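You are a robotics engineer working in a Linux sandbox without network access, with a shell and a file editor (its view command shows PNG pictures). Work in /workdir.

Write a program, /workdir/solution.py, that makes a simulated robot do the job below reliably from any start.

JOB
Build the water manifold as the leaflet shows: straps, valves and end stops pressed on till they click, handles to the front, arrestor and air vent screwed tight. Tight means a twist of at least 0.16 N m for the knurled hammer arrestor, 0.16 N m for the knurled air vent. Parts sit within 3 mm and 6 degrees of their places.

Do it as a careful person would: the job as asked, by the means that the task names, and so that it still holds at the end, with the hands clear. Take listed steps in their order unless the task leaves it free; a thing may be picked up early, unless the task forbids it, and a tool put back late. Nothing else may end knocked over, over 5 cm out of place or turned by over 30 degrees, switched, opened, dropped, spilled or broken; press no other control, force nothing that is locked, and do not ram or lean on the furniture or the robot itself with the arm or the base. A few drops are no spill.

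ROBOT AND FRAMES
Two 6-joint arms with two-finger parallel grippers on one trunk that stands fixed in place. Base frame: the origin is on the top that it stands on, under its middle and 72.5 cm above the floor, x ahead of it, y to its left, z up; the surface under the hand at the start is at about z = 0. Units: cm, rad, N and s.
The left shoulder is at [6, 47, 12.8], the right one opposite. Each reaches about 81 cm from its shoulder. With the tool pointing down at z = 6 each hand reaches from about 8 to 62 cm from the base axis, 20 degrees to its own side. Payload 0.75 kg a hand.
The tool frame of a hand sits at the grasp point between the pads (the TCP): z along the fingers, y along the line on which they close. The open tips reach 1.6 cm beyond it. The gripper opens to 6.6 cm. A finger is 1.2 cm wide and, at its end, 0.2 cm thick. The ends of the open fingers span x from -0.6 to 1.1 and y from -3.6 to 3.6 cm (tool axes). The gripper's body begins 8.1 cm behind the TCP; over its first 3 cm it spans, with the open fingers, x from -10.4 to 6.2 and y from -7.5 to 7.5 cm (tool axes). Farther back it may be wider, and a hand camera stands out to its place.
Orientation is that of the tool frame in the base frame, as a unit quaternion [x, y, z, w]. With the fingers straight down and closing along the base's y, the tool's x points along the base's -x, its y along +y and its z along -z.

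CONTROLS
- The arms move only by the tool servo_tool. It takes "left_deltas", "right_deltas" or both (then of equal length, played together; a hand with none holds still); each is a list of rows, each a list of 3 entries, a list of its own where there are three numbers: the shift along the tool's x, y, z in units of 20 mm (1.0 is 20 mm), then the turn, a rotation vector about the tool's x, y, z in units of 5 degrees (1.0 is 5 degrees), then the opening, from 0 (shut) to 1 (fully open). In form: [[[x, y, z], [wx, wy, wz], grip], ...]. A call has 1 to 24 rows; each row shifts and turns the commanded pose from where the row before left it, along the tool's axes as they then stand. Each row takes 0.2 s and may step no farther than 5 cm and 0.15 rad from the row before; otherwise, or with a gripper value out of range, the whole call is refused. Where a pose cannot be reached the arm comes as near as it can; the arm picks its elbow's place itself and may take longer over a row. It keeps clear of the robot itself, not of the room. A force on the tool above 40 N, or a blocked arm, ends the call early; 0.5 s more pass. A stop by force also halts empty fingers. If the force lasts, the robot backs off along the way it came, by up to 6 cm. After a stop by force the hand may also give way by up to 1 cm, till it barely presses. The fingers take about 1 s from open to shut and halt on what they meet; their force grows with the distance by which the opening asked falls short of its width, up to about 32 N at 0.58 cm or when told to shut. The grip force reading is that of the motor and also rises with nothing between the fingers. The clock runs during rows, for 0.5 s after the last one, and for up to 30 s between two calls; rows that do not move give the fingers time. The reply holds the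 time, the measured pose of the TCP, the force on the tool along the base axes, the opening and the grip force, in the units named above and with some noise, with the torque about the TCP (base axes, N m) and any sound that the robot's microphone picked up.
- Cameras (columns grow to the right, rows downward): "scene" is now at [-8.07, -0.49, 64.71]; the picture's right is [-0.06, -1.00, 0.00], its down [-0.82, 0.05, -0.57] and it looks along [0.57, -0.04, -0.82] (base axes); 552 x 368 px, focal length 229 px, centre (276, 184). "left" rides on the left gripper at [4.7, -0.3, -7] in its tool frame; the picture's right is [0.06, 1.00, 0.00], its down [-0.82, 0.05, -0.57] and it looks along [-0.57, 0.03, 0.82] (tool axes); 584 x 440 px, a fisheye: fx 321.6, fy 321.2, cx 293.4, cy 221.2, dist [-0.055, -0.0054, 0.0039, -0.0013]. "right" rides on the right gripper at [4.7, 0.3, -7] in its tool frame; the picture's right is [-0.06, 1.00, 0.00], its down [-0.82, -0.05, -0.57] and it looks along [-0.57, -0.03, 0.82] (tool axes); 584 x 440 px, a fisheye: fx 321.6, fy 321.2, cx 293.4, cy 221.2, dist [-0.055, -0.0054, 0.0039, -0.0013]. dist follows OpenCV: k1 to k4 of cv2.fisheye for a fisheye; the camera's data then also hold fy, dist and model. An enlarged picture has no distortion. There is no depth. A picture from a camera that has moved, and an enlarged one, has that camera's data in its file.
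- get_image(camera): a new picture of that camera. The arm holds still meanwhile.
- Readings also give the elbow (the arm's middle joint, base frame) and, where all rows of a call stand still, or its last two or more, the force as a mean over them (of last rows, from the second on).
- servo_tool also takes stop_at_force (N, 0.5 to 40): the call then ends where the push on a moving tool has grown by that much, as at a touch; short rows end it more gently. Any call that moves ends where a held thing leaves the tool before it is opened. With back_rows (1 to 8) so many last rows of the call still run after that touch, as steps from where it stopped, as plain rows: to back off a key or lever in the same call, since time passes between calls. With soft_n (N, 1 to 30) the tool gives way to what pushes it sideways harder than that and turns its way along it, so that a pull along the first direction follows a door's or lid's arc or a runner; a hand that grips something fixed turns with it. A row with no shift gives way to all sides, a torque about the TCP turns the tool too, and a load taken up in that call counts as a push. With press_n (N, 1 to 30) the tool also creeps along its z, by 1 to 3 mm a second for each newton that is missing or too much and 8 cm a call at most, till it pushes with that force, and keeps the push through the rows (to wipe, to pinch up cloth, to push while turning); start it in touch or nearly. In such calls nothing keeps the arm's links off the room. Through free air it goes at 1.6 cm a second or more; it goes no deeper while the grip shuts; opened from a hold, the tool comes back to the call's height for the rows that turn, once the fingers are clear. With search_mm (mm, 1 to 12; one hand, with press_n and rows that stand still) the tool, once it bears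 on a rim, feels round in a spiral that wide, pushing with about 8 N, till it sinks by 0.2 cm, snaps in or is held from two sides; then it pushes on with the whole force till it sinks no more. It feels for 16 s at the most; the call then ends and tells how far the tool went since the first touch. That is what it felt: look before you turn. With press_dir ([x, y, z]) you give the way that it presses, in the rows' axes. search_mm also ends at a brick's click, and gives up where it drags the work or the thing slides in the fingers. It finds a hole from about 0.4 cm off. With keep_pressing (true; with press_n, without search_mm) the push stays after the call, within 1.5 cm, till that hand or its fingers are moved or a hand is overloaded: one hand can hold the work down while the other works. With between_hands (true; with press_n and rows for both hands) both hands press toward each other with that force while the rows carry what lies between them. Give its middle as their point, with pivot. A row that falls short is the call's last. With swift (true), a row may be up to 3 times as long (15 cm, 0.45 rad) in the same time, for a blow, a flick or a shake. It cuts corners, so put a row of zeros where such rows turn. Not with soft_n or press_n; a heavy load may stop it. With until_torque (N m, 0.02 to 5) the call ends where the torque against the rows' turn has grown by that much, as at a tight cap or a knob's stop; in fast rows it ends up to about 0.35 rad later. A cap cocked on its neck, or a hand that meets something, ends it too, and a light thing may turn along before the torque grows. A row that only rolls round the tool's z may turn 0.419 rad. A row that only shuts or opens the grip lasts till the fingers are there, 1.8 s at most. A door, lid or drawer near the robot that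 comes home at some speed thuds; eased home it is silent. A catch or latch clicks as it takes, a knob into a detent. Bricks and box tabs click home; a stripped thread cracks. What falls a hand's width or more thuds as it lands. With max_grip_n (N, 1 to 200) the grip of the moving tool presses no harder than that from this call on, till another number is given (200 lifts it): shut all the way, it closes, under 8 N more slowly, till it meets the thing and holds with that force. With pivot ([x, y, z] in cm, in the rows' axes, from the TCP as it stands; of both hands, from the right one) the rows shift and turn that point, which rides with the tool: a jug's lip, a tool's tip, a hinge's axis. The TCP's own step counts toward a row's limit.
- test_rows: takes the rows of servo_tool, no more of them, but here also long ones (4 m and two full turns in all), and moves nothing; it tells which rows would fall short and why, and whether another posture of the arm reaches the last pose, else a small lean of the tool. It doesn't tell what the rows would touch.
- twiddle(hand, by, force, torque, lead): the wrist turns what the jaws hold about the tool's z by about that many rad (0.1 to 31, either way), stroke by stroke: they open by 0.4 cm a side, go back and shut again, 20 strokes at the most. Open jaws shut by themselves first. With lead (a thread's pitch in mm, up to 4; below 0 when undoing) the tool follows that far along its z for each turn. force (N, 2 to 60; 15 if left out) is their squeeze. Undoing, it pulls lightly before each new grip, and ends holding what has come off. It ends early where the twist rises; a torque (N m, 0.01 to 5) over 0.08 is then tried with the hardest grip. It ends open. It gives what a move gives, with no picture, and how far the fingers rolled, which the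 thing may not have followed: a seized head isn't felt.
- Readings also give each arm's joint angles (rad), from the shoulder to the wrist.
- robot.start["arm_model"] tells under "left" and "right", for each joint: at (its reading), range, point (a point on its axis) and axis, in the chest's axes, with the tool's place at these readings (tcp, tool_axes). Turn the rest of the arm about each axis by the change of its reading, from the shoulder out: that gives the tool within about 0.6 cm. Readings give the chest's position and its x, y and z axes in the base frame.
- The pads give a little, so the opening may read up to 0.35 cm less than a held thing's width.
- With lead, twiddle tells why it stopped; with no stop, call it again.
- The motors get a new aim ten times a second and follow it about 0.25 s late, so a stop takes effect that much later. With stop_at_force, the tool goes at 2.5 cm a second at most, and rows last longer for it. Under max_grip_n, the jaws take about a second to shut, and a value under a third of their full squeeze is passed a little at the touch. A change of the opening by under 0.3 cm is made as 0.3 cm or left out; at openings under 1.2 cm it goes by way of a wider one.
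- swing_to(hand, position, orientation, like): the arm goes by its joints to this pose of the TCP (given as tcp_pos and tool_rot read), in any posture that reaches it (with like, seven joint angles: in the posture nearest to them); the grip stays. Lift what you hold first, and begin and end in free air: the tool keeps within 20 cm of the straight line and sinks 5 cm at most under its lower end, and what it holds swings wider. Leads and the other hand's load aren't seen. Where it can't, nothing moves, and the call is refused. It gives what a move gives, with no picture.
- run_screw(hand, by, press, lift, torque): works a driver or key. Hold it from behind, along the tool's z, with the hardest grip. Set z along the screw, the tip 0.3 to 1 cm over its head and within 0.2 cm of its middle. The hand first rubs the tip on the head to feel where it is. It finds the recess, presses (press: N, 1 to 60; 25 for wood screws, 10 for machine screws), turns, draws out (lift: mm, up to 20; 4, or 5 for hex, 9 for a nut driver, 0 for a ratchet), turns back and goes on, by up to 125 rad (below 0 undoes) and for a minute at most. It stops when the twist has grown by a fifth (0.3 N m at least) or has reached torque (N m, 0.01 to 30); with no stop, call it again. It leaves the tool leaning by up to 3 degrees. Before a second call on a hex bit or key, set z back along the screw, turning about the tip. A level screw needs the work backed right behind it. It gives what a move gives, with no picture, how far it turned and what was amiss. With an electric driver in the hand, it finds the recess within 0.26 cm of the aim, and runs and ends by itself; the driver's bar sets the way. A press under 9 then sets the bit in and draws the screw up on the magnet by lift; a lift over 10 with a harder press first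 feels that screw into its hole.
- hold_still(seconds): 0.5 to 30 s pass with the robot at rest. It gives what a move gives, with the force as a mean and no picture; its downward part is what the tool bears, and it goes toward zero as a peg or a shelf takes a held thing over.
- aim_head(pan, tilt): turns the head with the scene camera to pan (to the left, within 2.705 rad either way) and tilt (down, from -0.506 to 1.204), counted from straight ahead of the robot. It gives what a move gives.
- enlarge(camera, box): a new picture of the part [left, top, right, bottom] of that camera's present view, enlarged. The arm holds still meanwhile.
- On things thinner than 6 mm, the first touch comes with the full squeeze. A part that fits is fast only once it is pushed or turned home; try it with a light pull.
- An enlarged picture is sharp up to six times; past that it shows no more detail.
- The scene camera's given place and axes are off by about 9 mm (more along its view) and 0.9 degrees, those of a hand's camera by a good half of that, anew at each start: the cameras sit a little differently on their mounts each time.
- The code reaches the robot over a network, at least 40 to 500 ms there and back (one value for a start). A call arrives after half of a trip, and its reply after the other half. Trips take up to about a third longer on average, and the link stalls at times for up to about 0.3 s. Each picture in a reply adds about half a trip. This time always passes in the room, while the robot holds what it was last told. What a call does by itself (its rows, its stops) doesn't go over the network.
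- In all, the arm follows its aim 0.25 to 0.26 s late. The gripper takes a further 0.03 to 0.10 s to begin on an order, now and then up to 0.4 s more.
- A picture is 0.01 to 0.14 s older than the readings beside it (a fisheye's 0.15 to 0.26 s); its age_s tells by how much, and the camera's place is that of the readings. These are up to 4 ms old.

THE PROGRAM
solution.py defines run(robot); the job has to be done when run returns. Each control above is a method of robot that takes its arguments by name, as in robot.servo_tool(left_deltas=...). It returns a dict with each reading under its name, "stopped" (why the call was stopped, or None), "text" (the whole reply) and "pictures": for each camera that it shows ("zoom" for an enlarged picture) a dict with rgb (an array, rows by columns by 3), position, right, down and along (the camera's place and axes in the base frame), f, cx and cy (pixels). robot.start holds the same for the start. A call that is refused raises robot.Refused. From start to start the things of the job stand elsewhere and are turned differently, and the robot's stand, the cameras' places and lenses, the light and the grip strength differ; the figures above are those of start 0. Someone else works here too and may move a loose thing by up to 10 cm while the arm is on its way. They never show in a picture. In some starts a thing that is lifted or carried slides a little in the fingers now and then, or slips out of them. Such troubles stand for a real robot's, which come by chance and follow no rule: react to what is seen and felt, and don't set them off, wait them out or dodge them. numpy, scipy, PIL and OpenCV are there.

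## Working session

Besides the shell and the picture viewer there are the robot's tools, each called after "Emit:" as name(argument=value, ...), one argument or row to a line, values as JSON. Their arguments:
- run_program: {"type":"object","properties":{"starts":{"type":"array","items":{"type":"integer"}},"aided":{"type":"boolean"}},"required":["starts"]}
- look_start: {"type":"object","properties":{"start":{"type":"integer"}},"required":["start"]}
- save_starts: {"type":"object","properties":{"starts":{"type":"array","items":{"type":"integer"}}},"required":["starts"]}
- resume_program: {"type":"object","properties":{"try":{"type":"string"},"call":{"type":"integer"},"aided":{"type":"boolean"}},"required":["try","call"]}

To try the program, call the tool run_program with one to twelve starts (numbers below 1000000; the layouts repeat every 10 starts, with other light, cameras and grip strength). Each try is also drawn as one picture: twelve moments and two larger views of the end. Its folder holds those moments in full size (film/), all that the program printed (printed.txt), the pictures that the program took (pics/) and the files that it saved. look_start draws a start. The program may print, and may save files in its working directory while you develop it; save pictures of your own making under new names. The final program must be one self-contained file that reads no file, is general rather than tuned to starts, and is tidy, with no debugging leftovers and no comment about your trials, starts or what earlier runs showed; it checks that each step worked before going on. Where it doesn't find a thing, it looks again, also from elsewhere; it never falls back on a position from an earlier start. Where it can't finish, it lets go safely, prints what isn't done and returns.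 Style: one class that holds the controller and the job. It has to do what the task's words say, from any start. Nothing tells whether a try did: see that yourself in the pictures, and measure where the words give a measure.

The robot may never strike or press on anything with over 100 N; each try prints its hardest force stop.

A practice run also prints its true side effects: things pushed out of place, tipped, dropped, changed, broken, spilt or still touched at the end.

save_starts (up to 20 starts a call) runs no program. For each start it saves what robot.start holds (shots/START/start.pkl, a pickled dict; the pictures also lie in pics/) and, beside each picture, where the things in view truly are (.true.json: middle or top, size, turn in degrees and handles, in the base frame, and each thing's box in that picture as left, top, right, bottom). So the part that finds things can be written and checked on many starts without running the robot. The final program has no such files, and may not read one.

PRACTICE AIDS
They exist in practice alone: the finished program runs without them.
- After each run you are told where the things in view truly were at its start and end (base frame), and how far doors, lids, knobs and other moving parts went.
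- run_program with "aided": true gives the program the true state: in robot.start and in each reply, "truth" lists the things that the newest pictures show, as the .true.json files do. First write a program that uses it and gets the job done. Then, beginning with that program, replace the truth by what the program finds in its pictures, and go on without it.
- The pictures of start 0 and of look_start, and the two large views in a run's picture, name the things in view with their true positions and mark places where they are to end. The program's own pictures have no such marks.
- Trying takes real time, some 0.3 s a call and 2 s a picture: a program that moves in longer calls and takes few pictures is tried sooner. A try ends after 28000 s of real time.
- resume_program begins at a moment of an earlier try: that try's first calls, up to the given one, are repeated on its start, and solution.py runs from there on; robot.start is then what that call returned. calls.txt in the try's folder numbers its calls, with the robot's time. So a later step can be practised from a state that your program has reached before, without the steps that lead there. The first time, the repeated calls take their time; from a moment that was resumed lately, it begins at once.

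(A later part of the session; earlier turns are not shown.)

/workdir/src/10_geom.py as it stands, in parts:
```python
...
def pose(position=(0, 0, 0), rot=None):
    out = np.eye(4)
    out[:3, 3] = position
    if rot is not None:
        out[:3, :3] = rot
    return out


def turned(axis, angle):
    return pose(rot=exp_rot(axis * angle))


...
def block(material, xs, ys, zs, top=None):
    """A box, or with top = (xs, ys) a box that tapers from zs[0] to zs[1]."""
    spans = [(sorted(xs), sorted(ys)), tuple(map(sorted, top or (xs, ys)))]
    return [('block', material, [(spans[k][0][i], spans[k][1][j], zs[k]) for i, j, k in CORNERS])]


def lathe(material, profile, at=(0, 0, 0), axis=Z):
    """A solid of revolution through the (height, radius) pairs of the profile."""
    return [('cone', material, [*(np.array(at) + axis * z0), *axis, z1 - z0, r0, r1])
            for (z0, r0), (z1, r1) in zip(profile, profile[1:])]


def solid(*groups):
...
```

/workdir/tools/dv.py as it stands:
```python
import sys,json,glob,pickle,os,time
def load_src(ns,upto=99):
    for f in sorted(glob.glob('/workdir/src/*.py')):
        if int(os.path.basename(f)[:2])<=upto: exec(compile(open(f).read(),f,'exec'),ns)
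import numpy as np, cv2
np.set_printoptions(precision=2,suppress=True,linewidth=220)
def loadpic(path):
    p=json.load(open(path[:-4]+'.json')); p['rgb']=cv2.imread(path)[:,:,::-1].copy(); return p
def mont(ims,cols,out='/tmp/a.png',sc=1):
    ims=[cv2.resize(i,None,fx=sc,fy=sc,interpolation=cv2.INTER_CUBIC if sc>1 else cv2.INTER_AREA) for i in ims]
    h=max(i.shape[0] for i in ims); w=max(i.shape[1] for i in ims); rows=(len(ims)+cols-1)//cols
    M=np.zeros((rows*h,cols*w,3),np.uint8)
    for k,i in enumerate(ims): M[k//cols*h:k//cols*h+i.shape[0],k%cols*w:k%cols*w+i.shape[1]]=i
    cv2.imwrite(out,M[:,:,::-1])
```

Emit:
run_program(
  starts=[10,11,12,13,14,15,16,17,18,19],
  aided=true,
)

```text
start 10: the program ran to its end; ended at 19 s after 17 calls; force stops 0; side effects: none; picture: runs/009_start10/film.png
truly, at the start (base frame, cm): blue manifold bar middle [51.1, -7.0, 2.4], turned -90.0 degrees; blue pex pipe middle [43.0, 32.7, 4.9], turned -90.0 degrees; blue pex pipe middle [48.0, 32.7, 4.9], turned -90.0 degrees; blue pex pipe middle [53.0, 32.8, 4.9], turned -90.0 degrees; blue pex pipe middle [43.0, 27.7, 4.9], turned -90.0 degrees; red manifold bar middle [44.5, 1.5, 2.4], turned -87.0 degrees; red pex pipe middle [48.0, 27.7, 4.9], turned -90.0 degrees; red pex pipe middle [53.0, 27.8, 4.9], turned -90.0 degrees; blue shut-off valve middle [19.9, 21.1, 3.1], turned -82.0 degrees; blue shut-off valve middle [25.6, 27.8, 3.1], turned -75.0 degrees; blue shut-off valve middle [16.6, 26.7, 3.1], turned -68.0 degrees; blue shut-off valve middle [32.9, 25.1, 3.1], turned -98.0 degrees; knurled hammer arrestor middle [41.7, -25.2, 5.4], turned -74.0 degrees; red shut-off valve middle [17.1, -17.0, 3.1], turned -81.0 degrees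; red shut-off valve middle [23.1, -31.4, 3.1], turned -83.0 degrees; brass end stop middle [23.3, -24.1, 1.5], turned -93.0 degrees
truly, at the end (base frame, cm): blue manifold bar middle [51.1, -7.0, 2.4], turned -90.0 degrees; blue pex pipe middle [43.0, 32.7, 4.9], turned -90.0 degrees; blue pex pipe middle [48.0, 32.7, 4.9], turned -90.0 degrees; blue pex pipe middle [53.0, 32.8, 4.9], turned -90.0 degrees; blue pex pipe middle [43.0, 27.7, 4.9], turned -90.0 degrees; red manifold bar middle [44.5, 1.5, 2.4], turned -87.0 degrees; red pex pipe middle [48.0, 27.7, 4.9], turned -90.0 degrees; red pex pipe middle [53.0, 27.8, 4.9], turned -90.0 degrees; blue shut-off valve middle [19.9, 21.1, 3.1], turned -82.0 degrees; blue shut-off valve middle [25.6, 27.8, 3.1], turned -75.0 degrees; blue shut-off valve middle [16.6, 26.7, 3.1], turned -68.0 degrees; blue shut-off valve middle [32.9, 25.1, 3.1], turned -98.0 degrees; knurled hammer arrestor middle [41.7, -25.2, 5.4], turned -74.0 degrees; red shut-off valve middle [17.1, -17.0, 3.1], turned -81.0 degrees; red shut-off valve middle [23.1, -31.4, 3.1], turned -83.0 degrees; brass end stop middle [23.3, -24.1, 1.5], turned -93.0 degrees

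start 11: the program ran to its end; ended at 25 s after 17 calls; force stops 0; side effects: none; picture: runs/009_start11/film.png
truly, at the start (base frame, cm): blue manifold bar middle [44.9, 0.3, 2.4], turned -89.0 degrees; blue pex pipe middle [35.4, 25.8, 4.9], turned -86.0 degrees; blue pex pipe middle [40.4, 26.2, 4.9], turned -86.0 degrees; blue pex pipe middle [45.4, 26.6, 4.9], turned -86.0 degrees; blue pex pipe middle [35.8, 20.9, 4.9], turned -86.0 degrees; red manifold bar middle [39.7, -5.2, 2.4], turned -89.0 degrees; red pex pipe middle [40.8, 21.2, 4.9], turned -86.0 degrees; red pex pipe middle [45.8, 21.6, 4.9], turned -86.0 degrees; blue shut-off valve middle [19.3, 19.9, 3.1], turned -101.0 degrees; blue shut-off valve middle [11.7, 15.8, 3.1], turned -120.0 degrees; blue shut-off valve middle [15.3, 27.4, 1.2], turned -42.0 degrees; blue shut-off valve middle [25.6, 21.9, 3.1], turned -106.0 degrees; knurled hammer arrestor middle [43.3, -27.7, 5.4], turned -72.0 degrees; red shut-off valve middle [23.0, -28.4, 3.1], turned -67.0 degrees; red shut-off valve middle [10.9, -25.4, 3.1], turned -63.0 degrees; brass end stop middle [30.7, -28.8, 1.5], turned -61.0 degrees
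truly, at the end (base frame, cm): blue manifold bar middle [44.9, 0.3, 2.4], turned -89.0 degrees; blue pex pipe middle [35.4, 25.8, 4.9], turned -86.0 degrees; blue pex pipe middle [40.4, 26.2, 4.9], turned -86.0 degrees; blue pex pipe middle [45.4, 26.6, 4.9], turned -86.0 degrees; blue pex pipe middle [35.8, 20.9, 4.9], turned -86.0 degrees; red manifold bar middle [39.7, -5.2, 2.4], turned -89.0 degrees; red pex pipe middle [40.8, 21.2, 4.9], turned -86.0 degrees; red pex pipe middle [45.8, 21.6, 4.9], turned -86.0 degrees; blue shut-off valve middle [19.3, 19.9, 3.1], turned -101.0 degrees; blue shut-off valve middle [11.7, 15.8, 3.1], turned -120.0 degrees; blue shut-off valve middle [15.3, 27.4, 1.2], turned -42.0 degrees; blue shut-off valve middle [25.6, 21.9, 3.1], turned -106.0 degrees; knurled hammer arrestor middle [43.3, -27.7, 5.4], turned -72.0 degrees; red shut-off valve middle [23.0, -28.4, 3.1], turned -67.0 degrees; red shut-off valve middle [10.9, -25.4, 3.1], turned -63.0 degrees; brass end stop middle [30.7, -28.8, 1.5], turned -61.0 degrees

start 12: the program ran to its end; ended at 20 s after 17 calls; force stops 0; side effects: none; picture: runs/009_start12/film.png
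truly, at the start (base frame, cm): blue manifold bar middle [43.4, -6.2, 2.4], turned -92.0 degrees; blue pex pipe middle [40.4, 27.6, 4.9], turned -95.0 degrees; blue pex pipe middle [45.4, 27.2, 4.9], turned -95.0 degrees; blue pex pipe middle [50.4, 26.7, 4.9], turned -95.0 degrees; blue pex pipe middle [40.0, 22.7, 4.9], turned -95.0 degrees; red manifold bar middle [8.6, -11.5, 2.4], turned -92.0 degrees; red pex pipe middle [44.9, 22.2, 4.9], turned -95.0 degrees; red pex pipe middle [49.9, 21.7, 4.9], turned -95.0 degrees; blue shut-off valve middle [18.4, 18.1, 3.1], turned -112.0 degrees; blue shut-off valve middle [10.6, 18.6, 1.2], turned -75.0 degrees; blue shut-off valve middle [31.4, 26.3, 3.1], turned -52.0 degrees; blue shut-off valve middle [31.2, 20.3, 3.1], turned -70.0 degrees; knurled hammer arrestor middle [45.0, -26.3, 5.4], turned -87.0 degrees; red shut-off valve middle [14.5, -24.5, 3.1], turned -62.0 degrees; red shut-off valve middle [22.6, -35.4, 3.1], turned -106.0 degrees; brass end stop middle [25.3, -28.3, 1.5], turned -86.0 degrees
truly, at the end (base frame, cm): blue manifold bar middle [43.4, -6.2, 2.4], turned -92.0 degrees; blue pex pipe middle [40.4, 27.6, 4.9], turned -95.0 degrees; blue pex pipe middle [45.4, 27.2, 4.9], turned -95.0 degrees; blue pex pipe middle [50.4, 26.7, 4.9], turned -95.0 degrees; blue pex pipe middle [40.0, 22.7, 4.9], turned -95.0 degrees; red manifold bar middle [8.6, -11.5, 2.4], turned -92.0 degrees; red pex pipe middle [44.9, 22.2, 4.9], turned -95.0 degrees; red pex pipe middle [49.9, 21.7, 4.9], turned -95.0 degrees; blue shut-off valve middle [18.4, 18.1, 3.1], turned -112.0 degrees; blue shut-off valve middle [10.6, 18.6, 1.2], turned -75.0 degrees; blue shut-off valve middle [31.4, 26.3, 3.1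], turned -52.0 degrees; blue shut-off valve middle [31.2, 20.3, 3.1], turned -70.0 degrees; knurled hammer arrestor middle [45.0, -26.3, 5.4], turned -87.0 degrees; red shut-off valve middle [14.5, -24.5, 3.1], turned -62.0 degrees; red shut-off valve middle [22.6, -35.4, 3.1], turned -106.0 degrees; brass end stop middle [25.3, -28.3, 1.5], turned -86.0 degrees

start 13: the program ran to its end; ended at 19 s after 17 calls; force stops 0; side effects: none; picture: runs/009_start13/film.png
truly, at the start (base frame, cm): blue manifold bar middle [45.4, -4.6, 2.4], turned -88.0 degrees; blue pex pipe middle [42.3, 26.5, 4.9], turned -88.0 degrees; blue pex pipe middle [47.3, 26.7, 4.9], turned -88.0 degrees; blue pex pipe middle [52.3, 26.8, 4.9], turned -88.0 degrees; blue pex pipe middle [42.5, 21.5, 4.9], turned -88.0 degrees; red manifold bar middle [39.7, -3.2, 2.4], turned -92.0 degrees; red pex pipe middle [47.5, 21.7, 4.9], turned -88.0 degrees; red pex pipe middle [52.5, 21.8, 4.9], turned -88.0 degrees; blue shut-off valve middle [14.1, 6.1, 3.1], turned -90.0 degrees; blue shut-off valve middle [11.3, 19.2, 1.2], turned -27.0 degrees; blue shut-off valve middle [20.6, 26.5, 3.1], turned -66.0 degrees; blue shut-off valve middle [33.0, 20.0, 3.1], turned -114.0 degrees; knurled hammer arrestor middle [34.4, -26.4, 5.4], turned -88.0 degrees; red shut-off valve middle [7.4, -22.4, 3.1], turned -65.0 degrees; red shut-off valve middle [17.9, -35.5, 3.1], turned -101.0 degrees; brass end stop middle [40.0, -28.2, 1.5], turned -78.0 degrees
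truly, at the end (base frame, cm): blue manifold bar middle [45.4, -4.6, 2.4], turned -88.0 degrees; blue pex pipe middle [42.3, 26.5, 4.9], turned -88.0 degrees; blue pex pipe middle [47.3, 26.7, 4.9], turned -88.0 degrees; blue pex pipe middle [52.3, 26.8, 4.9], turned -88.0 degrees; blue pex pipe middle [42.5, 21.5, 4.9], turned -88.0 degrees; red manifold bar middle [39.7, -3.2, 2.4], turned -92.0 degrees; red pex pipe middle [47.5, 21.7, 4.9], turned -88.0 degrees; red pex pipe middle [52.5, 21.8, 4.9], turned -88.0 degrees; blue shut-off valve middle [14.1, 6.1, 3.1], turned -90.0 degrees; blue shut-off valve middle [11.3, 19.2, 1.2], turned -27.0 degrees; blue shut-off valve middle [20.6, 26.5, 3.1], turned -66.0 degrees; blue shut-off valve middle [33.0, 20.0, 3.1], turned -114.0 degrees; knurled hammer arrestor middle [34.4, -26.4, 5.4], turned -88.0 degrees; red shut-off valve middle [7.4, -22.4, 3.1], turned -65.0 degrees; red shut-off valve middle [17.9, -35.5, 3.1], turned -101.0 degrees; brass end stop middle [40.0, -28.2, 1.5], turned -78.0 degrees

start 14: the program ran to its end; ended at 29 s after 17 calls; force stops 0; side effects: none; picture: runs/009_start14/film.png
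truly, at the start (base frame, cm): blue manifold bar middle [45.6, -8.8, 2.4], turned -90.0 degrees; blue pex pipe middle [36.7, 24.2, 4.9], turned -93.0 degrees; blue pex pipe middle [41.7, 24.0, 4.9], turned -93.0 degrees; blue pex pipe middle [46.7, 23.7, 4.9], turned -93.0 degrees; blue pex pipe middle [36.4, 19.2, 4.9], turned -93.0 degrees; red manifold bar middle [40.8, -6.1, 2.4], turned -89.0 degrees; red pex pipe middle [41.4, 19.0, 4.9], turned -93.0 degrees; red pex pipe middle [46.4, 18.7, 4.9], turned -93.0 degrees; blue shut-off valve middle [10.8, 14.7, 3.1], turned -118.0 degrees; blue shut-off valve middle [14.2, 22.3, 1.2], turned -17.0 degrees; blue shut-off valve middle [7.2, 31.1, 3.1], turned -79.0 degrees; blue shut-off valve middle [23.2, 22.2, 3.1], turned -116.0 degrees; knurled hammer arrestor middle [34.6, -28.0, 5.4], turned -74.0 degrees; red shut-off valve middle [12.0, -16.8, 3.1], turned -110.0 degrees; red shut-off valve middle [11.4, -30.7, 3.1], turned -99.0 degrees; brass end stop middle [24.4, -28.2, 1.5], turned -96.0 degrees
truly, at the end (base frame, cm): blue manifold bar middle [45.6, -8.8, 2.4], turned -90.0 degrees; blue pex pipe middle [36.7, 24.2, 4.9], turned -93.0 degrees; blue pex pipe middle [41.7, 24.0, 4.9], turned -93.0 degrees; blue pex pipe middle [46.7, 23.7, 4.9], turned -93.0 degrees; blue pex pipe middle [36.4, 19.2, 4.9], turned -93.0 degrees; red manifold bar middle [40.8, -6.1, 2.4], turned -89.0 degrees; red pex pipe middle [41.4, 19.0, 4.9], turned -93.0 degrees; red pex pipe middle [46.4, 18.7, 4.9], turned -93.0 degrees; blue shut-off valve middle [10.8, 14.7, 3.1], turned -118.0 degrees; blue shut-off valve middle [14.2, 22.3, 1.2], turned -17.0 degrees; blue shut-off valve middle [7.2, 31.1, 3.1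], turned -79.0 degrees; blue shut-off valve middle [23.2, 22.2, 3.1], turned -116.0 degrees; knurled hammer arrestor middle [34.6, -28.0, 5.4], turned -74.0 degrees; red shut-off valve middle [12.0, -16.8, 3.1], turned -110.0 degrees; red shut-off valve middle [11.4, -30.7, 3.1], turned -99.0 degrees; brass end stop middle [24.4, -28.2, 1.5], turned -96.0 degrees

start 15: the program ran to its end; ended at 20 s after 17 calls; force stops 0; side effects: none; picture: runs/009_start15/film.png
truly, at the start (base frame, cm): blue manifold bar middle [50.2, -4.1, 2.4], turned -90.0 degrees; blue pex pipe middle [44.0, 32.1, 4.9], turned -96.0 degrees; blue pex pipe middle [49.0, 31.6, 4.9], turned -96.0 degrees; blue pex pipe middle [53.9, 31.0, 4.9], turned -96.0 degrees; blue pex pipe middle [43.5, 27.1, 4.9], turned -96.0 degrees; red manifold bar middle [44.8, 0.3, 2.4], turned -90.0 degrees; red pex pipe middle [48.4, 26.6, 4.9], turned -96.0 degrees; red pex pipe middle [53.4, 26.1, 4.9], turned -96.0 degrees; blue shut-off valve middle [15.3, 15.9, 3.1], turned -71.0 degrees; blue shut-off valve middle [12.6, 29.6, 3.1], turned -100.0 degrees; blue shut-off valve middle [19.5, 27.1, 3.1], turned -79.0 degrees; blue shut-off valve middle [22.6, 22.0, 3.1], turned -86.0 degrees; knurled hammer arrestor middle [44.8, -23.3, 5.4], turned -95.0 degrees; red shut-off valve middle [19.3, -16.9, 3.1], turned -91.0 degrees; red shut-off valve middle [27.3, -31.1, 3.1], turned -51.0 degrees; brass end stop middle [26.1, -21.8, 1.5], turned -83.0 degrees
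truly, at the end (base frame, cm): blue manifold bar middle [50.2, -4.1, 2.4], turned -90.0 degrees; blue pex pipe middle [44.0, 32.1, 4.9], turned -96.0 degrees; blue pex pipe middle [49.0, 31.6, 4.9], turned -96.0 degrees; blue pex pipe middle [53.9, 31.0, 4.9], turned -96.0 degrees; blue pex pipe middle [43.5, 27.1, 4.9], turned -96.0 degrees; red manifold bar middle [44.8, 0.3, 2.4], turned -90.0 degrees; red pex pipe middle [48.4, 26.6, 4.9], turned -96.0 degrees; red pex pipe middle [53.4, 26.1, 4.9], turned -96.0 degrees; blue shut-off valve middle [15.3, 15.9, 3.1], turned -71.0 degrees; blue shut-off valve middle [12.6, 29.6, 3.1], turned -100.0 degrees; blue shut-off valve middle [19.5, 27.1, 3.1], turned -79.0 degrees; blue shut-off valve middle [22.6, 22.0, 3.1], turned -86.0 degrees; knurled hammer arrestor middle [44.8, -23.3, 5.4], turned -95.0 degrees; red shut-off valve middle [19.3, -16.9, 3.1], turned -91.0 degrees; red shut-off valve middle [27.3, -31.1, 3.1], turned -51.0 degrees; brass end stop middle [26.1, -21.8, 1.5], turned -83.0 degrees

start 16: the program ran to its end; ended at 24 s after 17 calls; force stops 0; side effects: none; picture: runs/009_start16/film.png
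truly, at the start (base frame, cm): blue manifold bar middle [46.8, -13.0, 2.4], turned 93.0 degrees; blue pex pipe middle [38.9, 26.8, 4.9], turned -87.0 degrees; blue pex pipe middle [43.9, 27.0, 4.9], turned -87.0 degrees; blue pex pipe middle [48.9, 27.3, 4.9], turned -87.0 degrees; blue pex pipe middle [39.1, 21.8, 4.9], turned -87.0 degrees; red manifold bar middle [40.6, -7.0, 2.4], turned -93.0 degrees; red pex pipe middle [44.1, 22.0, 4.9], turned -87.0 degrees; red pex pipe middle [49.1, 22.3, 4.9], turned -87.0 degrees; blue shut-off valve middle [20.9, 18.1, 1.2], turned -57.0 degrees; blue shut-off valve middle [13.1, 14.6, 3.1], turned -69.0 degrees; blue shut-off valve middle [7.6, 23.1, 3.1], turned -58.0 degrees; blue shut-off valve middle [30.2, 17.3, 3.1], turned -97.0 degrees; knurled hammer arrestor middle [40.6, -27.0, 5.4], turned -73.0 degrees; red shut-off valve middle [11.4, -19.1, 3.1], turned -92.0 degrees; red shut-off valve middle [18.7, -28.5, 3.1], turned -127.0 degrees; brass end stop middle [27.6, -27.6, 1.5], turned -82.0 degrees
truly, at the end (base frame, cm): blue manifold bar middle [46.8, -13.0, 2.4], turned 93.0 degrees; blue pex pipe middle [38.9, 26.8, 4.9], turned -87.0 degrees; blue pex pipe middle [43.9, 27.0, 4.9], turned -87.0 degrees; blue pex pipe middle [48.9, 27.3, 4.9], turned -87.0 degrees; blue pex pipe middle [39.1, 21.8, 4.9], turned -87.0 degrees; red manifold bar middle [40.6, -7.0, 2.4], turned -93.0 degrees; red pex pipe middle [44.1, 22.0, 4.9], turned -87.0 degrees; red pex pipe middle [49.1, 22.3, 4.9], turned -87.0 degrees; blue shut-off valve middle [20.9, 18.1, 1.2], turned -57.0 degrees; blue shut-off valve middle [13.1, 14.6, 3.1], turned -69.0 degrees; blue shut-off valve middle [7.6, 23.1, 3.1],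 turned -58.0 degrees; blue shut-off valve middle [30.2, 17.3, 3.1], turned -97.0 degrees; knurled hammer arrestor middle [40.6, -27.0, 5.4], turned -73.0 degrees; red shut-off valve middle [11.4, -19.1, 3.1], turned -92.0 degrees; red shut-off valve middle [18.7, -28.5, 3.1], turned -127.0 degrees; brass end stop middle [27.6, -27.6, 1.5], turned -82.0 degrees

start 17: the program ran to its end; ended at 22 s after 17 calls; force stops 0; side effects: none; picture: runs/009_start17/film.png
truly, at the start (base frame, cm): blue manifold bar middle [36.1, -4.3, 2.4], turned -90.0 degrees; blue pex pipe middle [24.4, 22.2, 4.9], turned -83.0 degrees; blue pex pipe middle [29.4, 22.8, 4.9], turned -83.0 degrees; blue pex pipe middle [34.4, 23.4, 4.9], turned -83.0 degrees; blue pex pipe middle [25.1, 17.2, 4.9], turned -83.0 degrees; red manifold bar middle [29.8, -3.5, 2.4], turned -87.0 degrees; red pex pipe middle [30.0, 17.8, 4.9], turned -83.0 degrees; red pex pipe middle [35.0, 18.5, 4.9], turned -83.0 degrees; blue shut-off valve middle [7.2, 18.7, 3.1], turned -81.0 degrees; blue shut-off valve middle [13.5, 26.0, 3.1], turned -122.0 degrees; blue shut-off valve middle [2.3, 26.4, 3.1], turned -86.0 degrees; blue shut-off valve middle [17.8, 16.8, 3.1], turned -91.0 degrees; knurled hammer arrestor middle [31.8, -30.2, 1.5], turned -101.0 degrees; red shut-off valve middle [0.5, -27.9, 3.1], turned -60.0 degrees; red shut-off valve middle [10.7, -29.6, 3.1], turned -77.0 degrees; brass end stop middle [20.4, -26.3, 1.5], turned -96.0 degrees
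truly, at the end (base frame, cm): blue manifold bar middle [36.1, -4.3, 2.4], turned -90.0 degrees; blue pex pipe middle [24.4, 22.2, 4.9], turned -83.0 degrees; blue pex pipe middle [29.4, 22.8, 4.9], turned -83.0 degrees; blue pex pipe middle [34.4, 23.4, 4.9], turned -83.0 degrees; blue pex pipe middle [25.1, 17.2, 4.9], turned -83.0 degrees; red manifold bar middle [29.8, -3.5, 2.4], turned -87.0 degrees; red pex pipe middle [30.0, 17.8, 4.9], turned -83.0 degrees; red pex pipe middle [35.0, 18.5, 4.9], turned -83.0 degrees; blue shut-off valve middle [7.2, 18.7, 3.1], turned -81.0 degrees; blue shut-off valve middle [13.5, 26.0, 3.1], turned -122.0 degrees; blue shut-off valve middle [2.3, 26.4, 3.1], turned -86.0 degrees; blue shut-off valve middle [17.8, 16.8, 3.1], turned -91.0 degrees; knurled hammer arrestor middle [31.8, -30.2, 1.5], turned -101.0 degrees; red shut-off valve middle [0.5, -27.9, 3.1], turned -60.0 degrees; red shut-off valve middle [10.7, -29.6, 3.1], turned -77.0 degrees; brass end stop middle [20.4, -26.3, 1.5], turned -96.0 degrees

start 18: the program ran to its end; ended at 19 s after 17 calls; force stops 0; side effects: none; picture: runs/009_start18/film.png
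truly, at the start (base frame, cm): blue manifold bar middle [46.1, -4.9, 2.4], turned -89.0 degrees; blue pex pipe middle [34.7, 25.4, 4.9], turned -90.0 degrees; blue pex pipe middle [39.7, 25.5, 4.9], turned -90.0 degrees; blue pex pipe middle [44.7, 25.5, 4.9], turned -90.0 degrees; blue pex pipe middle [34.7, 20.4, 4.9], turned -90.0 degrees; red manifold bar middle [40.2, -6.5, 2.4], turned -88.0 degrees; red pex pipe middle [39.7, 20.5, 4.9], turned -90.0 degrees; red pex pipe middle [44.7, 20.5, 4.9], turned -90.0 degrees; blue shut-off valve middle [9.4, 7.5, 1.2], turned -90.0 degrees; blue shut-off valve middle [18.3, 25.0, 3.1], turned -56.0 degrees; blue shut-off valve middle [27.8, 25.8, 3.1], turned -106.0 degrees; blue shut-off valve middle [24.7, 17.6, 3.1], turned -104.0 degrees; knurled hammer arrestor middle [38.0, -27.4, 5.4], turned -95.0 degrees; red shut-off valve middle [11.6, -17.0, 3.1], turned -105.0 degrees; red shut-off valve middle [17.0, -31.5, 3.1], turned -75.0 degrees; brass end stop middle [22.7, -27.7, 1.5], turned -95.0 degrees
truly, at the end (base frame, cm): blue manifold bar middle [46.1, -4.9, 2.4], turned -89.0 degrees; blue pex pipe middle [34.7, 25.4, 4.9], turned -90.0 degrees; blue pex pipe middle [39.7, 25.5, 4.9], turned -90.0 degrees; blue pex pipe middle [44.7, 25.5, 4.9], turned -90.0 degrees; blue pex pipe middle [34.7, 20.4, 4.9], turned -90.0 degrees; red manifold bar middle [40.2, -6.5, 2.4], turned -88.0 degrees; red pex pipe middle [39.7, 20.5, 4.9], turned -90.0 degrees; red pex pipe middle [44.7, 20.5, 4.9], turned -90.0 degrees; blue shut-off valve middle [9.4, 7.5, 1.2], turned -90.0 degrees; blue shut-off valve middle [18.3, 25.0, 3.1], turned -56.0 degrees; blue shut-off valve middle [27.8, 25.8, 3.1],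 turned -106.0 degrees; blue shut-off valve middle [24.7, 17.6, 3.1], turned -104.0 degrees; knurled hammer arrestor middle [38.0, -27.4, 5.4], turned -95.0 degrees; red shut-off valve middle [11.6, -17.0, 3.1], turned -105.0 degrees; red shut-off valve middle [17.0, -31.5, 3.1], turned -75.0 degrees; brass end stop middle [22.7, -27.7, 1.5], turned -95.0 degrees

start 19: the program ran to its end; ended at 24 s after 17 calls; force stops 0; side effects: none; picture: runs/009_start19/film.png
truly, at the start (base frame, cm): blue manifold bar middle [35.6, -8.0, 2.4], turned -88.0 degrees; blue pex pipe middle [24.6, 25.3, 4.9], turned -93.0 degrees; blue pex pipe middle [29.6, 25.0, 4.9], turned -93.0 degrees; blue pex pipe middle [34.6, 24.7, 4.9], turned -93.0 degrees; blue pex pipe middle [24.3, 20.3, 4.9], turned -93.0 degrees; red manifold bar middle [29.1, -4.7, 2.4], turned -89.0 degrees; red pex pipe middle [29.3, 20.0, 4.9], turned -93.0 degrees; red pex pipe middle [34.3, 19.7, 4.9], turned -93.0 degrees; blue shut-off valve middle [8.4, 19.7, 3.1], turned -90.0 degrees; blue shut-off valve middle [-0.7, 12.9, 3.1], turned -108.0 degrees; blue shut-off valve middle [7.7, 31.1, 1.2], turned -132.0 degrees; blue shut-off valve middle [16.3, 18.8, 3.1], turned -84.0 degrees; knurled hammer arrestor middle [25.9, -26.7, 5.4], turned -85.0 degrees; red shut-off valve middle [7.1, -29.3, 3.1], turned -88.0 degrees; red shut-off valve middle [-2.9, -22.2, 3.1], turned -71.0 degrees; brass end stop middle [18.9, -28.6, 1.5], turned -98.0 degrees
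truly, at the end (base frame, cm): blue manifold bar middle [35.6, -8.0, 2.4], turned -88.0 degrees; blue pex pipe middle [24.6, 25.3, 4.9], turned -93.0 degrees; blue pex pipe middle [29.6, 25.0, 4.9], turned -93.0 degrees; blue pex pipe middle [34.6, 24.7, 4.9], turned -93.0 degrees; blue pex pipe middle [24.3, 20.3, 4.9], turned -93.0 degrees; red manifold bar middle [29.1, -4.7, 2.4], turned -89.0 degrees; red pex pipe middle [29.3, 20.0, 4.9], turned -93.0 degrees; red pex pipe middle [34.3, 19.7, 4.9], turned -93.0 degrees; blue shut-off valve middle [8.4, 19.7, 3.1], turned -90.0 degrees; blue shut-off valve middle [-0.7, 12.9, 3.1], turned -108.0 degrees; blue shut-off valve middle [7.7, 31.1, 1.2], turned -132.0 degrees; blue shut-off valve middle [16.3, 18.8, 3.1], turned -84.0 degrees; knurled hammer arrestor middle [25.9, -26.7, 5.4], turned -85.0 degrees; red shut-off valve middle [7.1, -29.3, 3.1], turned -88.0 degrees; red shut-off valve middle [-2.9, -22.2, 3.1], turned -71.0 degrees; brass end stop middle [18.9, -28.6, 1.5], turned -98.0 degrees
```

```bash
cd /workdir
cat > src/20_parts.py <<'E'


# ---------------------------------------------------------------- the parts
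# A part's frame lies in the middle of its foot; on the board, x runs to the right and y to the back.

PORT_PITCH, BAR_ROW, POST_X = 5.4, 4.2, 14.85
UPRIGHT = pose()
HOLES = [pose((x, y, 0.4)) for y in (-5, 0, 5) for x in (-2.5, 2.5)]


def board_solid():
    pieces = [block(WOOD, (-18, 18), (-8.48, 8.48), (0, 1.8)),
              block(BLUE, (-4.48, 4.48), (6.48, 8.15), (1.75, 1.81)),
              block(RED, (-4.48, 4.48), (-6.48, -8.15), (1.75, 1.81))]
    for side in (1, -1):
        xs, x = (side * 13.45, side * 16.6), side * POST_X
        pieces += [block(STEEL, xs, ys, (2.78, 4)) for ys in ((-6.6, -5.6), (-2.8, 2.8), (5.6, 6.6))]
        pieces += [block(STEEL, xs, (-6.6, 6.6), (1.8, 2.78)),
                   block(STEEL, (side * 16.1, side * 16.6), (-6.6, 6.6), (2.78, 4)),
                   block(STEEL, (x - 1.12, x + 1.12), (-1.12, 1.12), (4, 5.4)),
                   block(STEEL, (x - 0.52, x + 0.52), (-0.52, 0.52), (5.4, 6.7))]
    return solid(*pieces)


def bar_solid(colour):
    stubs = [lathe(COPPER, [(2.5, 0.77), (4.62, 0.77), (4.72, 0.67)], X * PORT_PITCH * k) for k in (-2, -1, 0, 1)]
    return solid(block(colour, (-16, 16), (-1.28, 1.28), (0, 2.5)), *stubs,
                 lathe(BRASS, [(2.5, 0.77), (3.83, 0.77), (3.93, 0.67)], X * PORT_PITCH * 2))


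def valve_solid(colour):
    return solid(lathe(WHITE, [(0, 1.27), (0.15, 1.27)]), lathe(BRASS, [(0.15, 1.34), (5.85, 1.34)]),
                 lathe(WHITE, [(5.85, 1.27), (6, 1.27)]), lathe(BORE, [(-0.005, 0.8), (6.005, 0.8)]),
                 lathe(BRASS, [(1.2, 0.49), (1.96, 0.49)], Z * 3, -Y),
                 block(colour, (-0.57, 0.57), (-1.96, -2.635), (1.47, 4.53)))


def pipe_solid(colour):
    return solid(lathe(colour, [(0, 0.77), (9, 0.77)]), lathe(BORE, [(-0.005, 0.575), (9.005, 0.575)]))


def lying(height, radius, slope=0.0, roll=0.0):
    """The pose of a round part that lies along x with its middle over the origin."""
    return pose(Z * radius) @ turned(Y, math.pi / 2 + slope) @ turned(Z, roll) @ pose(-Z * height / 2)


def kind(shape, colour, *rests):
    """rests: the ways in which it can rest on a table, each with the angle after which it looks the same."""
    return Record(solid=shape, colour=colour, rests=[(at, period * DEG) for at, period in rests])


KINDS = {
    'board': kind(board_solid(), WOOD, (UPRIGHT, 360)),
    'leaflet': kind(solid(block(PAPER, (-21, 21), (0, 0.3), (0.2, 25.9), ((-21, 21), (14.85, 15.15)))),
                    PAPER, (UPRIGHT, 360)),
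    'rack': kind(solid(block(WOOD, (-4.7, 4.7), (-7.2, 7.2), (0, 2.97))), WOOD, (UPRIGHT, 180)),
    'strap': kind(solid(*[block(BLACK, (-1.19, 1.19), (s * 0.55, s * 6.37), (0, 1.37)) for s in (1, -1)],
                        *[block(BLACK, (s * 0.55, s * 1.19), (-0.55, 0.55), (0, 1.37)) for s in (1, -1)]),
                  BLACK, (UPRIGHT, 180), (lying(1.37, 1.19), 180)),
    'end stop': kind(solid(lathe(BRASS, [(0, 1.33), (2.62, 1.33), (2.93, 1.03)])),
                     BRASS, (UPRIGHT, 0), (lying(2.93, 1.35), 360)),
    'vent': kind(solid(lathe(BRASS, [(0, 1.59), (1.93, 1.59)]),
                       lathe(STEEL, [(1.93, 1.59), (2.4, 1.78), (5.72, 1.78), (6.22, 1.375)]),
                       lathe(RED, [(6.22, 0.485), (7.15, 0.485)])),
                 STEEL, (UPRIGHT, 0), (lying(7.15, 1.8), 360)),
    'arrestor': kind(solid(lathe(BRASS, [(0, 1.595), (1.77, 1.595)]),
                           lathe(COPPER, [(1.77, 1.33), (9.53, 1.33), (10.03, 1.2), (10.43, 0.85), (10.68, 0.28)])),
                     COPPER, (UPRIGHT, 0), (lying(10.7, 1.5, 2 * DEG), 360))}
for name, colour in (('blue', BLUE), ('red', RED)):
    KINDS[f'{name} bar'] = kind(bar_solid(colour), colour, (UPRIGHT, 360), *[
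        (pose(Z * 1.28) @ turned(X, side * math.pi / 2) @ pose(-Z * 1.25), 360) for side in (1, -1)])
    KINDS[f'{name} valve'] = kind(valve_solid(colour), BRASS, (UPRIGHT, 360), (lying(6, 1.35, 0, 17 * DEG), 360))
    KINDS[f'{name} pipe'] = kind(pipe_solid(colour), colour, (lying(9, 0.8), 180), (UPRIGHT, 0))
E
cat > /tmp/s1.py <<'E'
import sys; sys.path.insert(0,'/workdir/tools')
from dv import *
load_src(globals(),40)
def mosaic(whole, tiles, f=720):
    scale=f/whole['f']; size=tuple(int(n*scale) for n in whole['rgb'].shape[1::-1]); centre=np.array([whole['cx'],whole['cy']])*scale
    def warp(p):
        k=f/p['f']; M=np.c_[np.eye(2)*k,centre-0.5-k*(np.array([p['cx'],p['cy']])-0.5)]
        return cv2.warpAffine(p['rgb'].astype(np.float32),M,size,flags=cv2.INTER_CUBIC,borderMode=cv2.BORDER_REPLICATE),cv2.warpAffine(np.ones(p['rgb'].shape[:2],np.float32),M,size)>0.999
    base=warp(whole)[0]; out=base.copy()
    for p in tiles:
        im,m=warp(p); g=base[m].mean(0)/im[m].mean(0); out[m]=im[m]*g
        print(round(p['f']),g,end=' ')
    print()
    return dict(whole,rgb=np.clip(out,0,255),f=f,cx=centre[0],cy=centre[1])
ims=[];hs=[]
for k in range(10,20):
    L=pickle.load(open(f'runs/009_start{k}/log.pkl','rb'))['log']
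    m=mosaic(L[0]['pic'],[l['pic'] for l in L[1:5]]); print(k,L[0]['pic']['f'],m['rgb'].shape,L[0]['pic']['position'])
    c=(int(m['cy']),int(m['cx'])); ims.append(m['rgb'][max(c[0]-450,0):c[0]+380,c[1]-500:c[1]+500].astype(np.uint8)); hs+=[L[5]['pic']['rgb'],L[8]['pic']['rgb']]
mont(ims,4,sc=0.45); mont(hs,5,'/tmp/b.png',0.55)
E
python3 /tmp/s1.py
```

```text
775 [1.09 1.09 1.1 ] 775 [1.09 1.09 1.1 ] 779 [1.04 1.03 1.04] 779 [1.06 1.05 1.06] 
10 252.6 (1048, 1573, 3) [-8.73  0.01 64.01]
780 [1.06 1.07 1.07] 780 [1.06 1.06 1.06] 776 [1.06 1.06 1.07] 776 [1.05 1.05 1.06] 
11 251.6 (1053, 1579, 3) [-8.73 -0.   64.03]
772 [1.1  1.09 1.1 ] 772 [1.09 1.09 1.1 ] 777 [1.09 1.09 1.09] 777 [1.09 1.09 1.1 ] 
12 226.6 (1169, 1753, 3) [-8.73  0.   64.02]
776 [1.13 1.13 1.14] 776 [1.19 1.18 1.19] 772 [1.15 1.14 1.16] 772 [1.22 1.21 1.23] 
13 230.6 (1149, 1723, 3) [-8.71 -0.01 64.03]
778 [1.07 1.07 1.08] 778 [1.05 1.05 1.05] 778 [1.08 1.08 1.09] 778 [1.07 1.06 1.07] 
14 283.1 (935, 1403, 3) [-8.72  0.01 64.02]
774 [0.99 0.99 0.99] 774 [0.97 0.97 0.97] 774 [1.03 1.03 1.04] 774 [1.01 1.01 1.01] 
15 207.5 (1276, 1915, 3) [-8.72 -0.01 64.02]
780 [1.07 1.07 1.07] 780 [1.02 1.02 1.03] 775 [1.06 1.06 1.07] 775 [1.04 1.04 1.05] 
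16 254.3 (1041, 1562, 3) [-8.72 -0.01 64.03]
768 [1.16 1.16 1.17] 768 [1.1  1.1  1.11] 773 [1.17 1.17 1.18] 773 [1.15 1.15 1.17] 
17 212.9 (1244, 1866, 3) [-8.61  0.01 63.85]
777 [1.05 1.05 1.06] 777 [1.03 1.02 1.03] 781 [1.06 1.06 1.06] 781 [1.04 1.04 1.04] 
18 264.5 (1001, 1502, 3) [-8.73  0.   64.02]
777 [1.08 1.07 1.08] 777 [1.03 1.03 1.04] 772 [1.11 1.1  1.12] 772 [1.11 1.11 1.13] 
19 216.8 (1222, 1833, 3) [-8.73 -0.   64.02]
```

View /tmp/a.png

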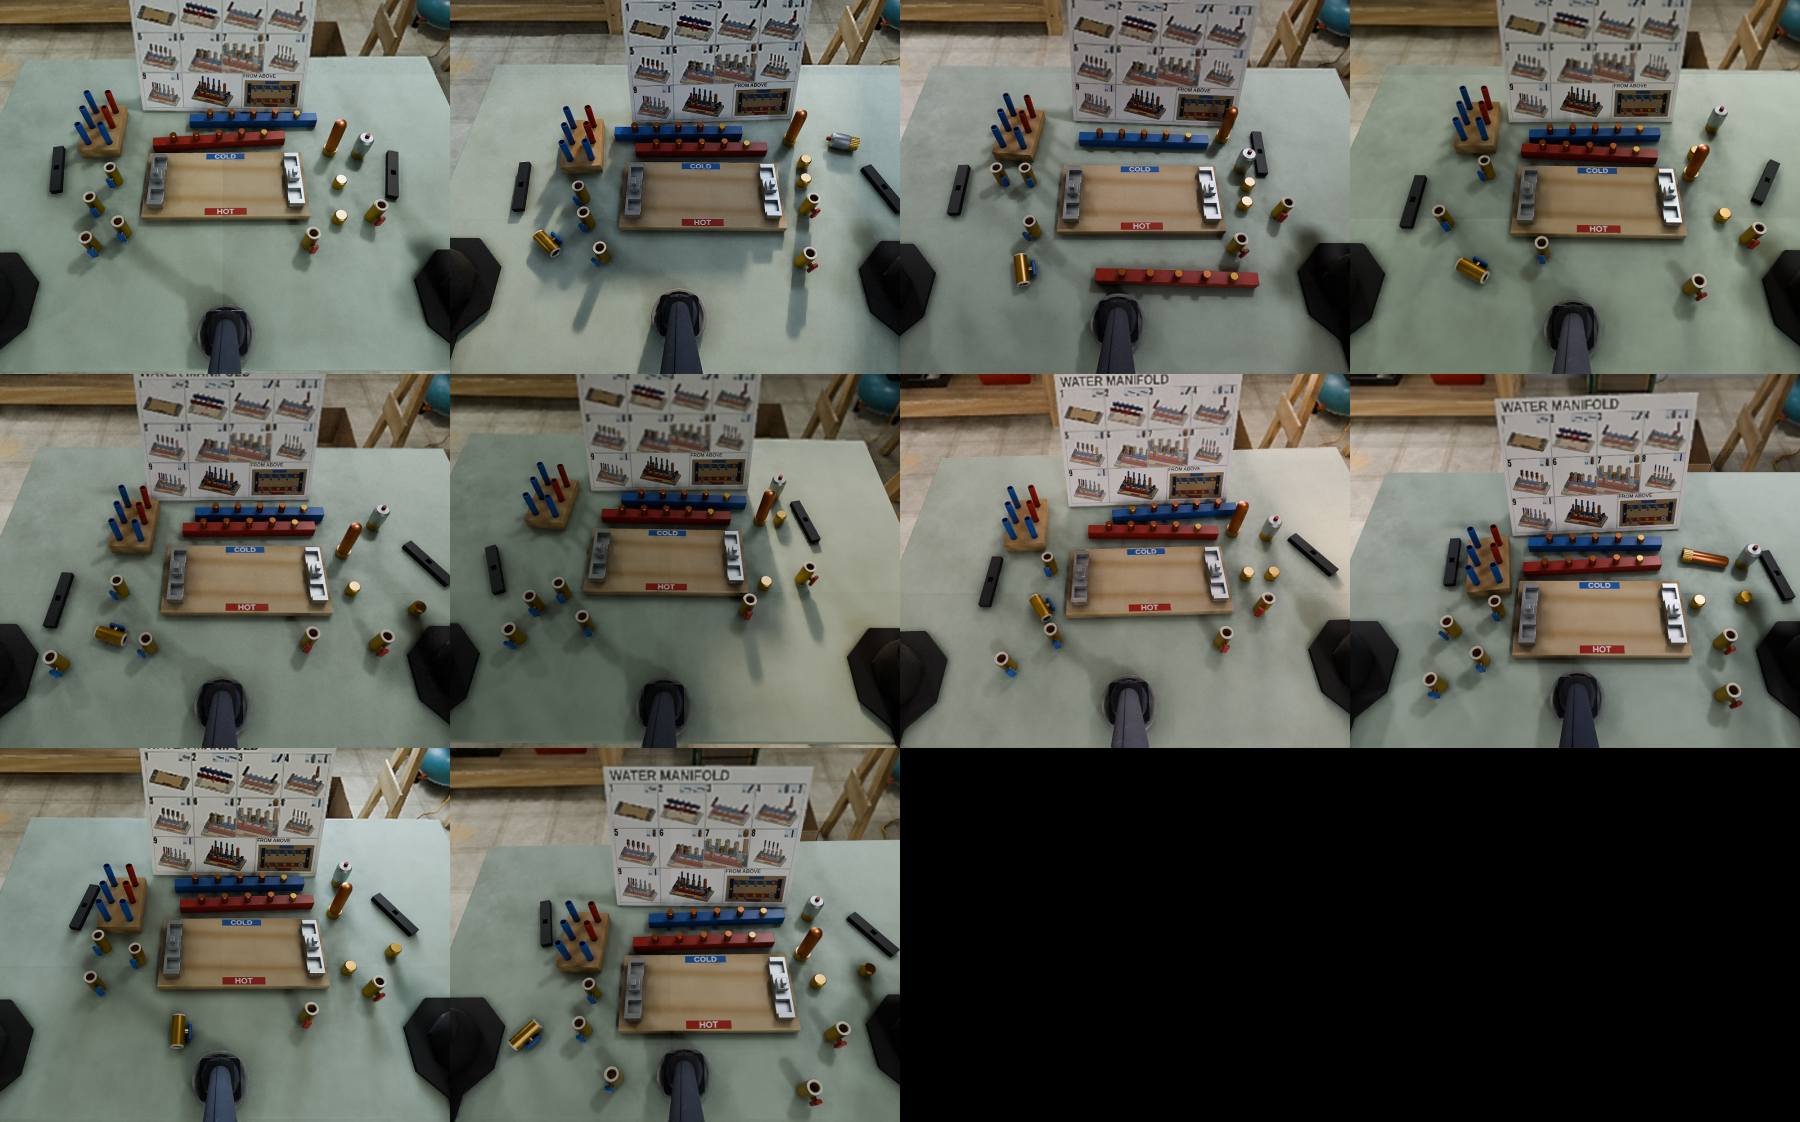

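View /tmp/b.png

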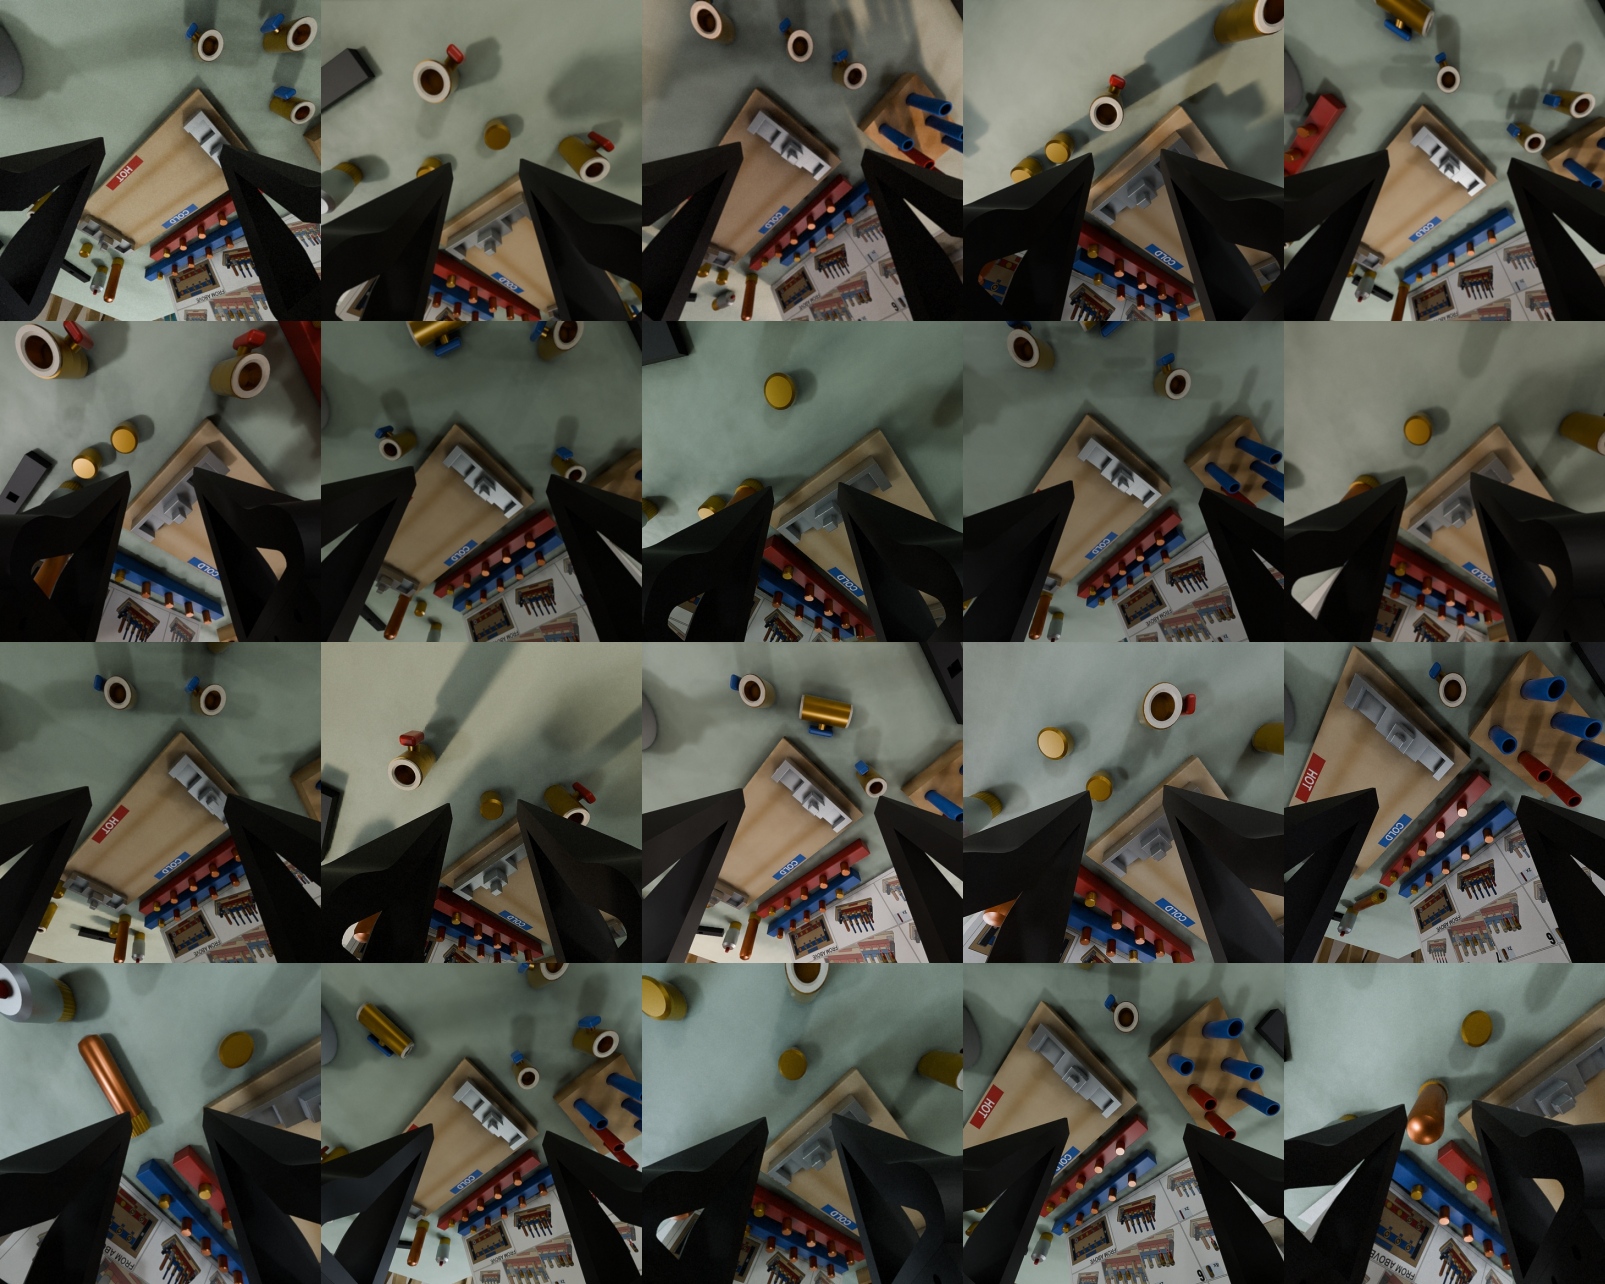

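```bash
cd /workdir && cat >> /tmp/s1.py <<'E'
c=lambda i,x,y:ims[i][int(y/0.45)-45:int(y/0.45)+45,int(x/0.45)-45:int(x/0.45)+45]
mont([c(4,417,607-374),c(9,868-450,970-748),c(7,1745-1350,598-374),c(5,778-450,515-374),c(3,1693-1350,160),c(8,393,951-748),c(1,843-450,143),c(9,813-450,908-748),c(2,1248-900,160),c(7,1748-1350,558-374)],5,sc=3.5)
E
python3 /tmp/s1.py >/dev/null
```

```text
(no output)
```

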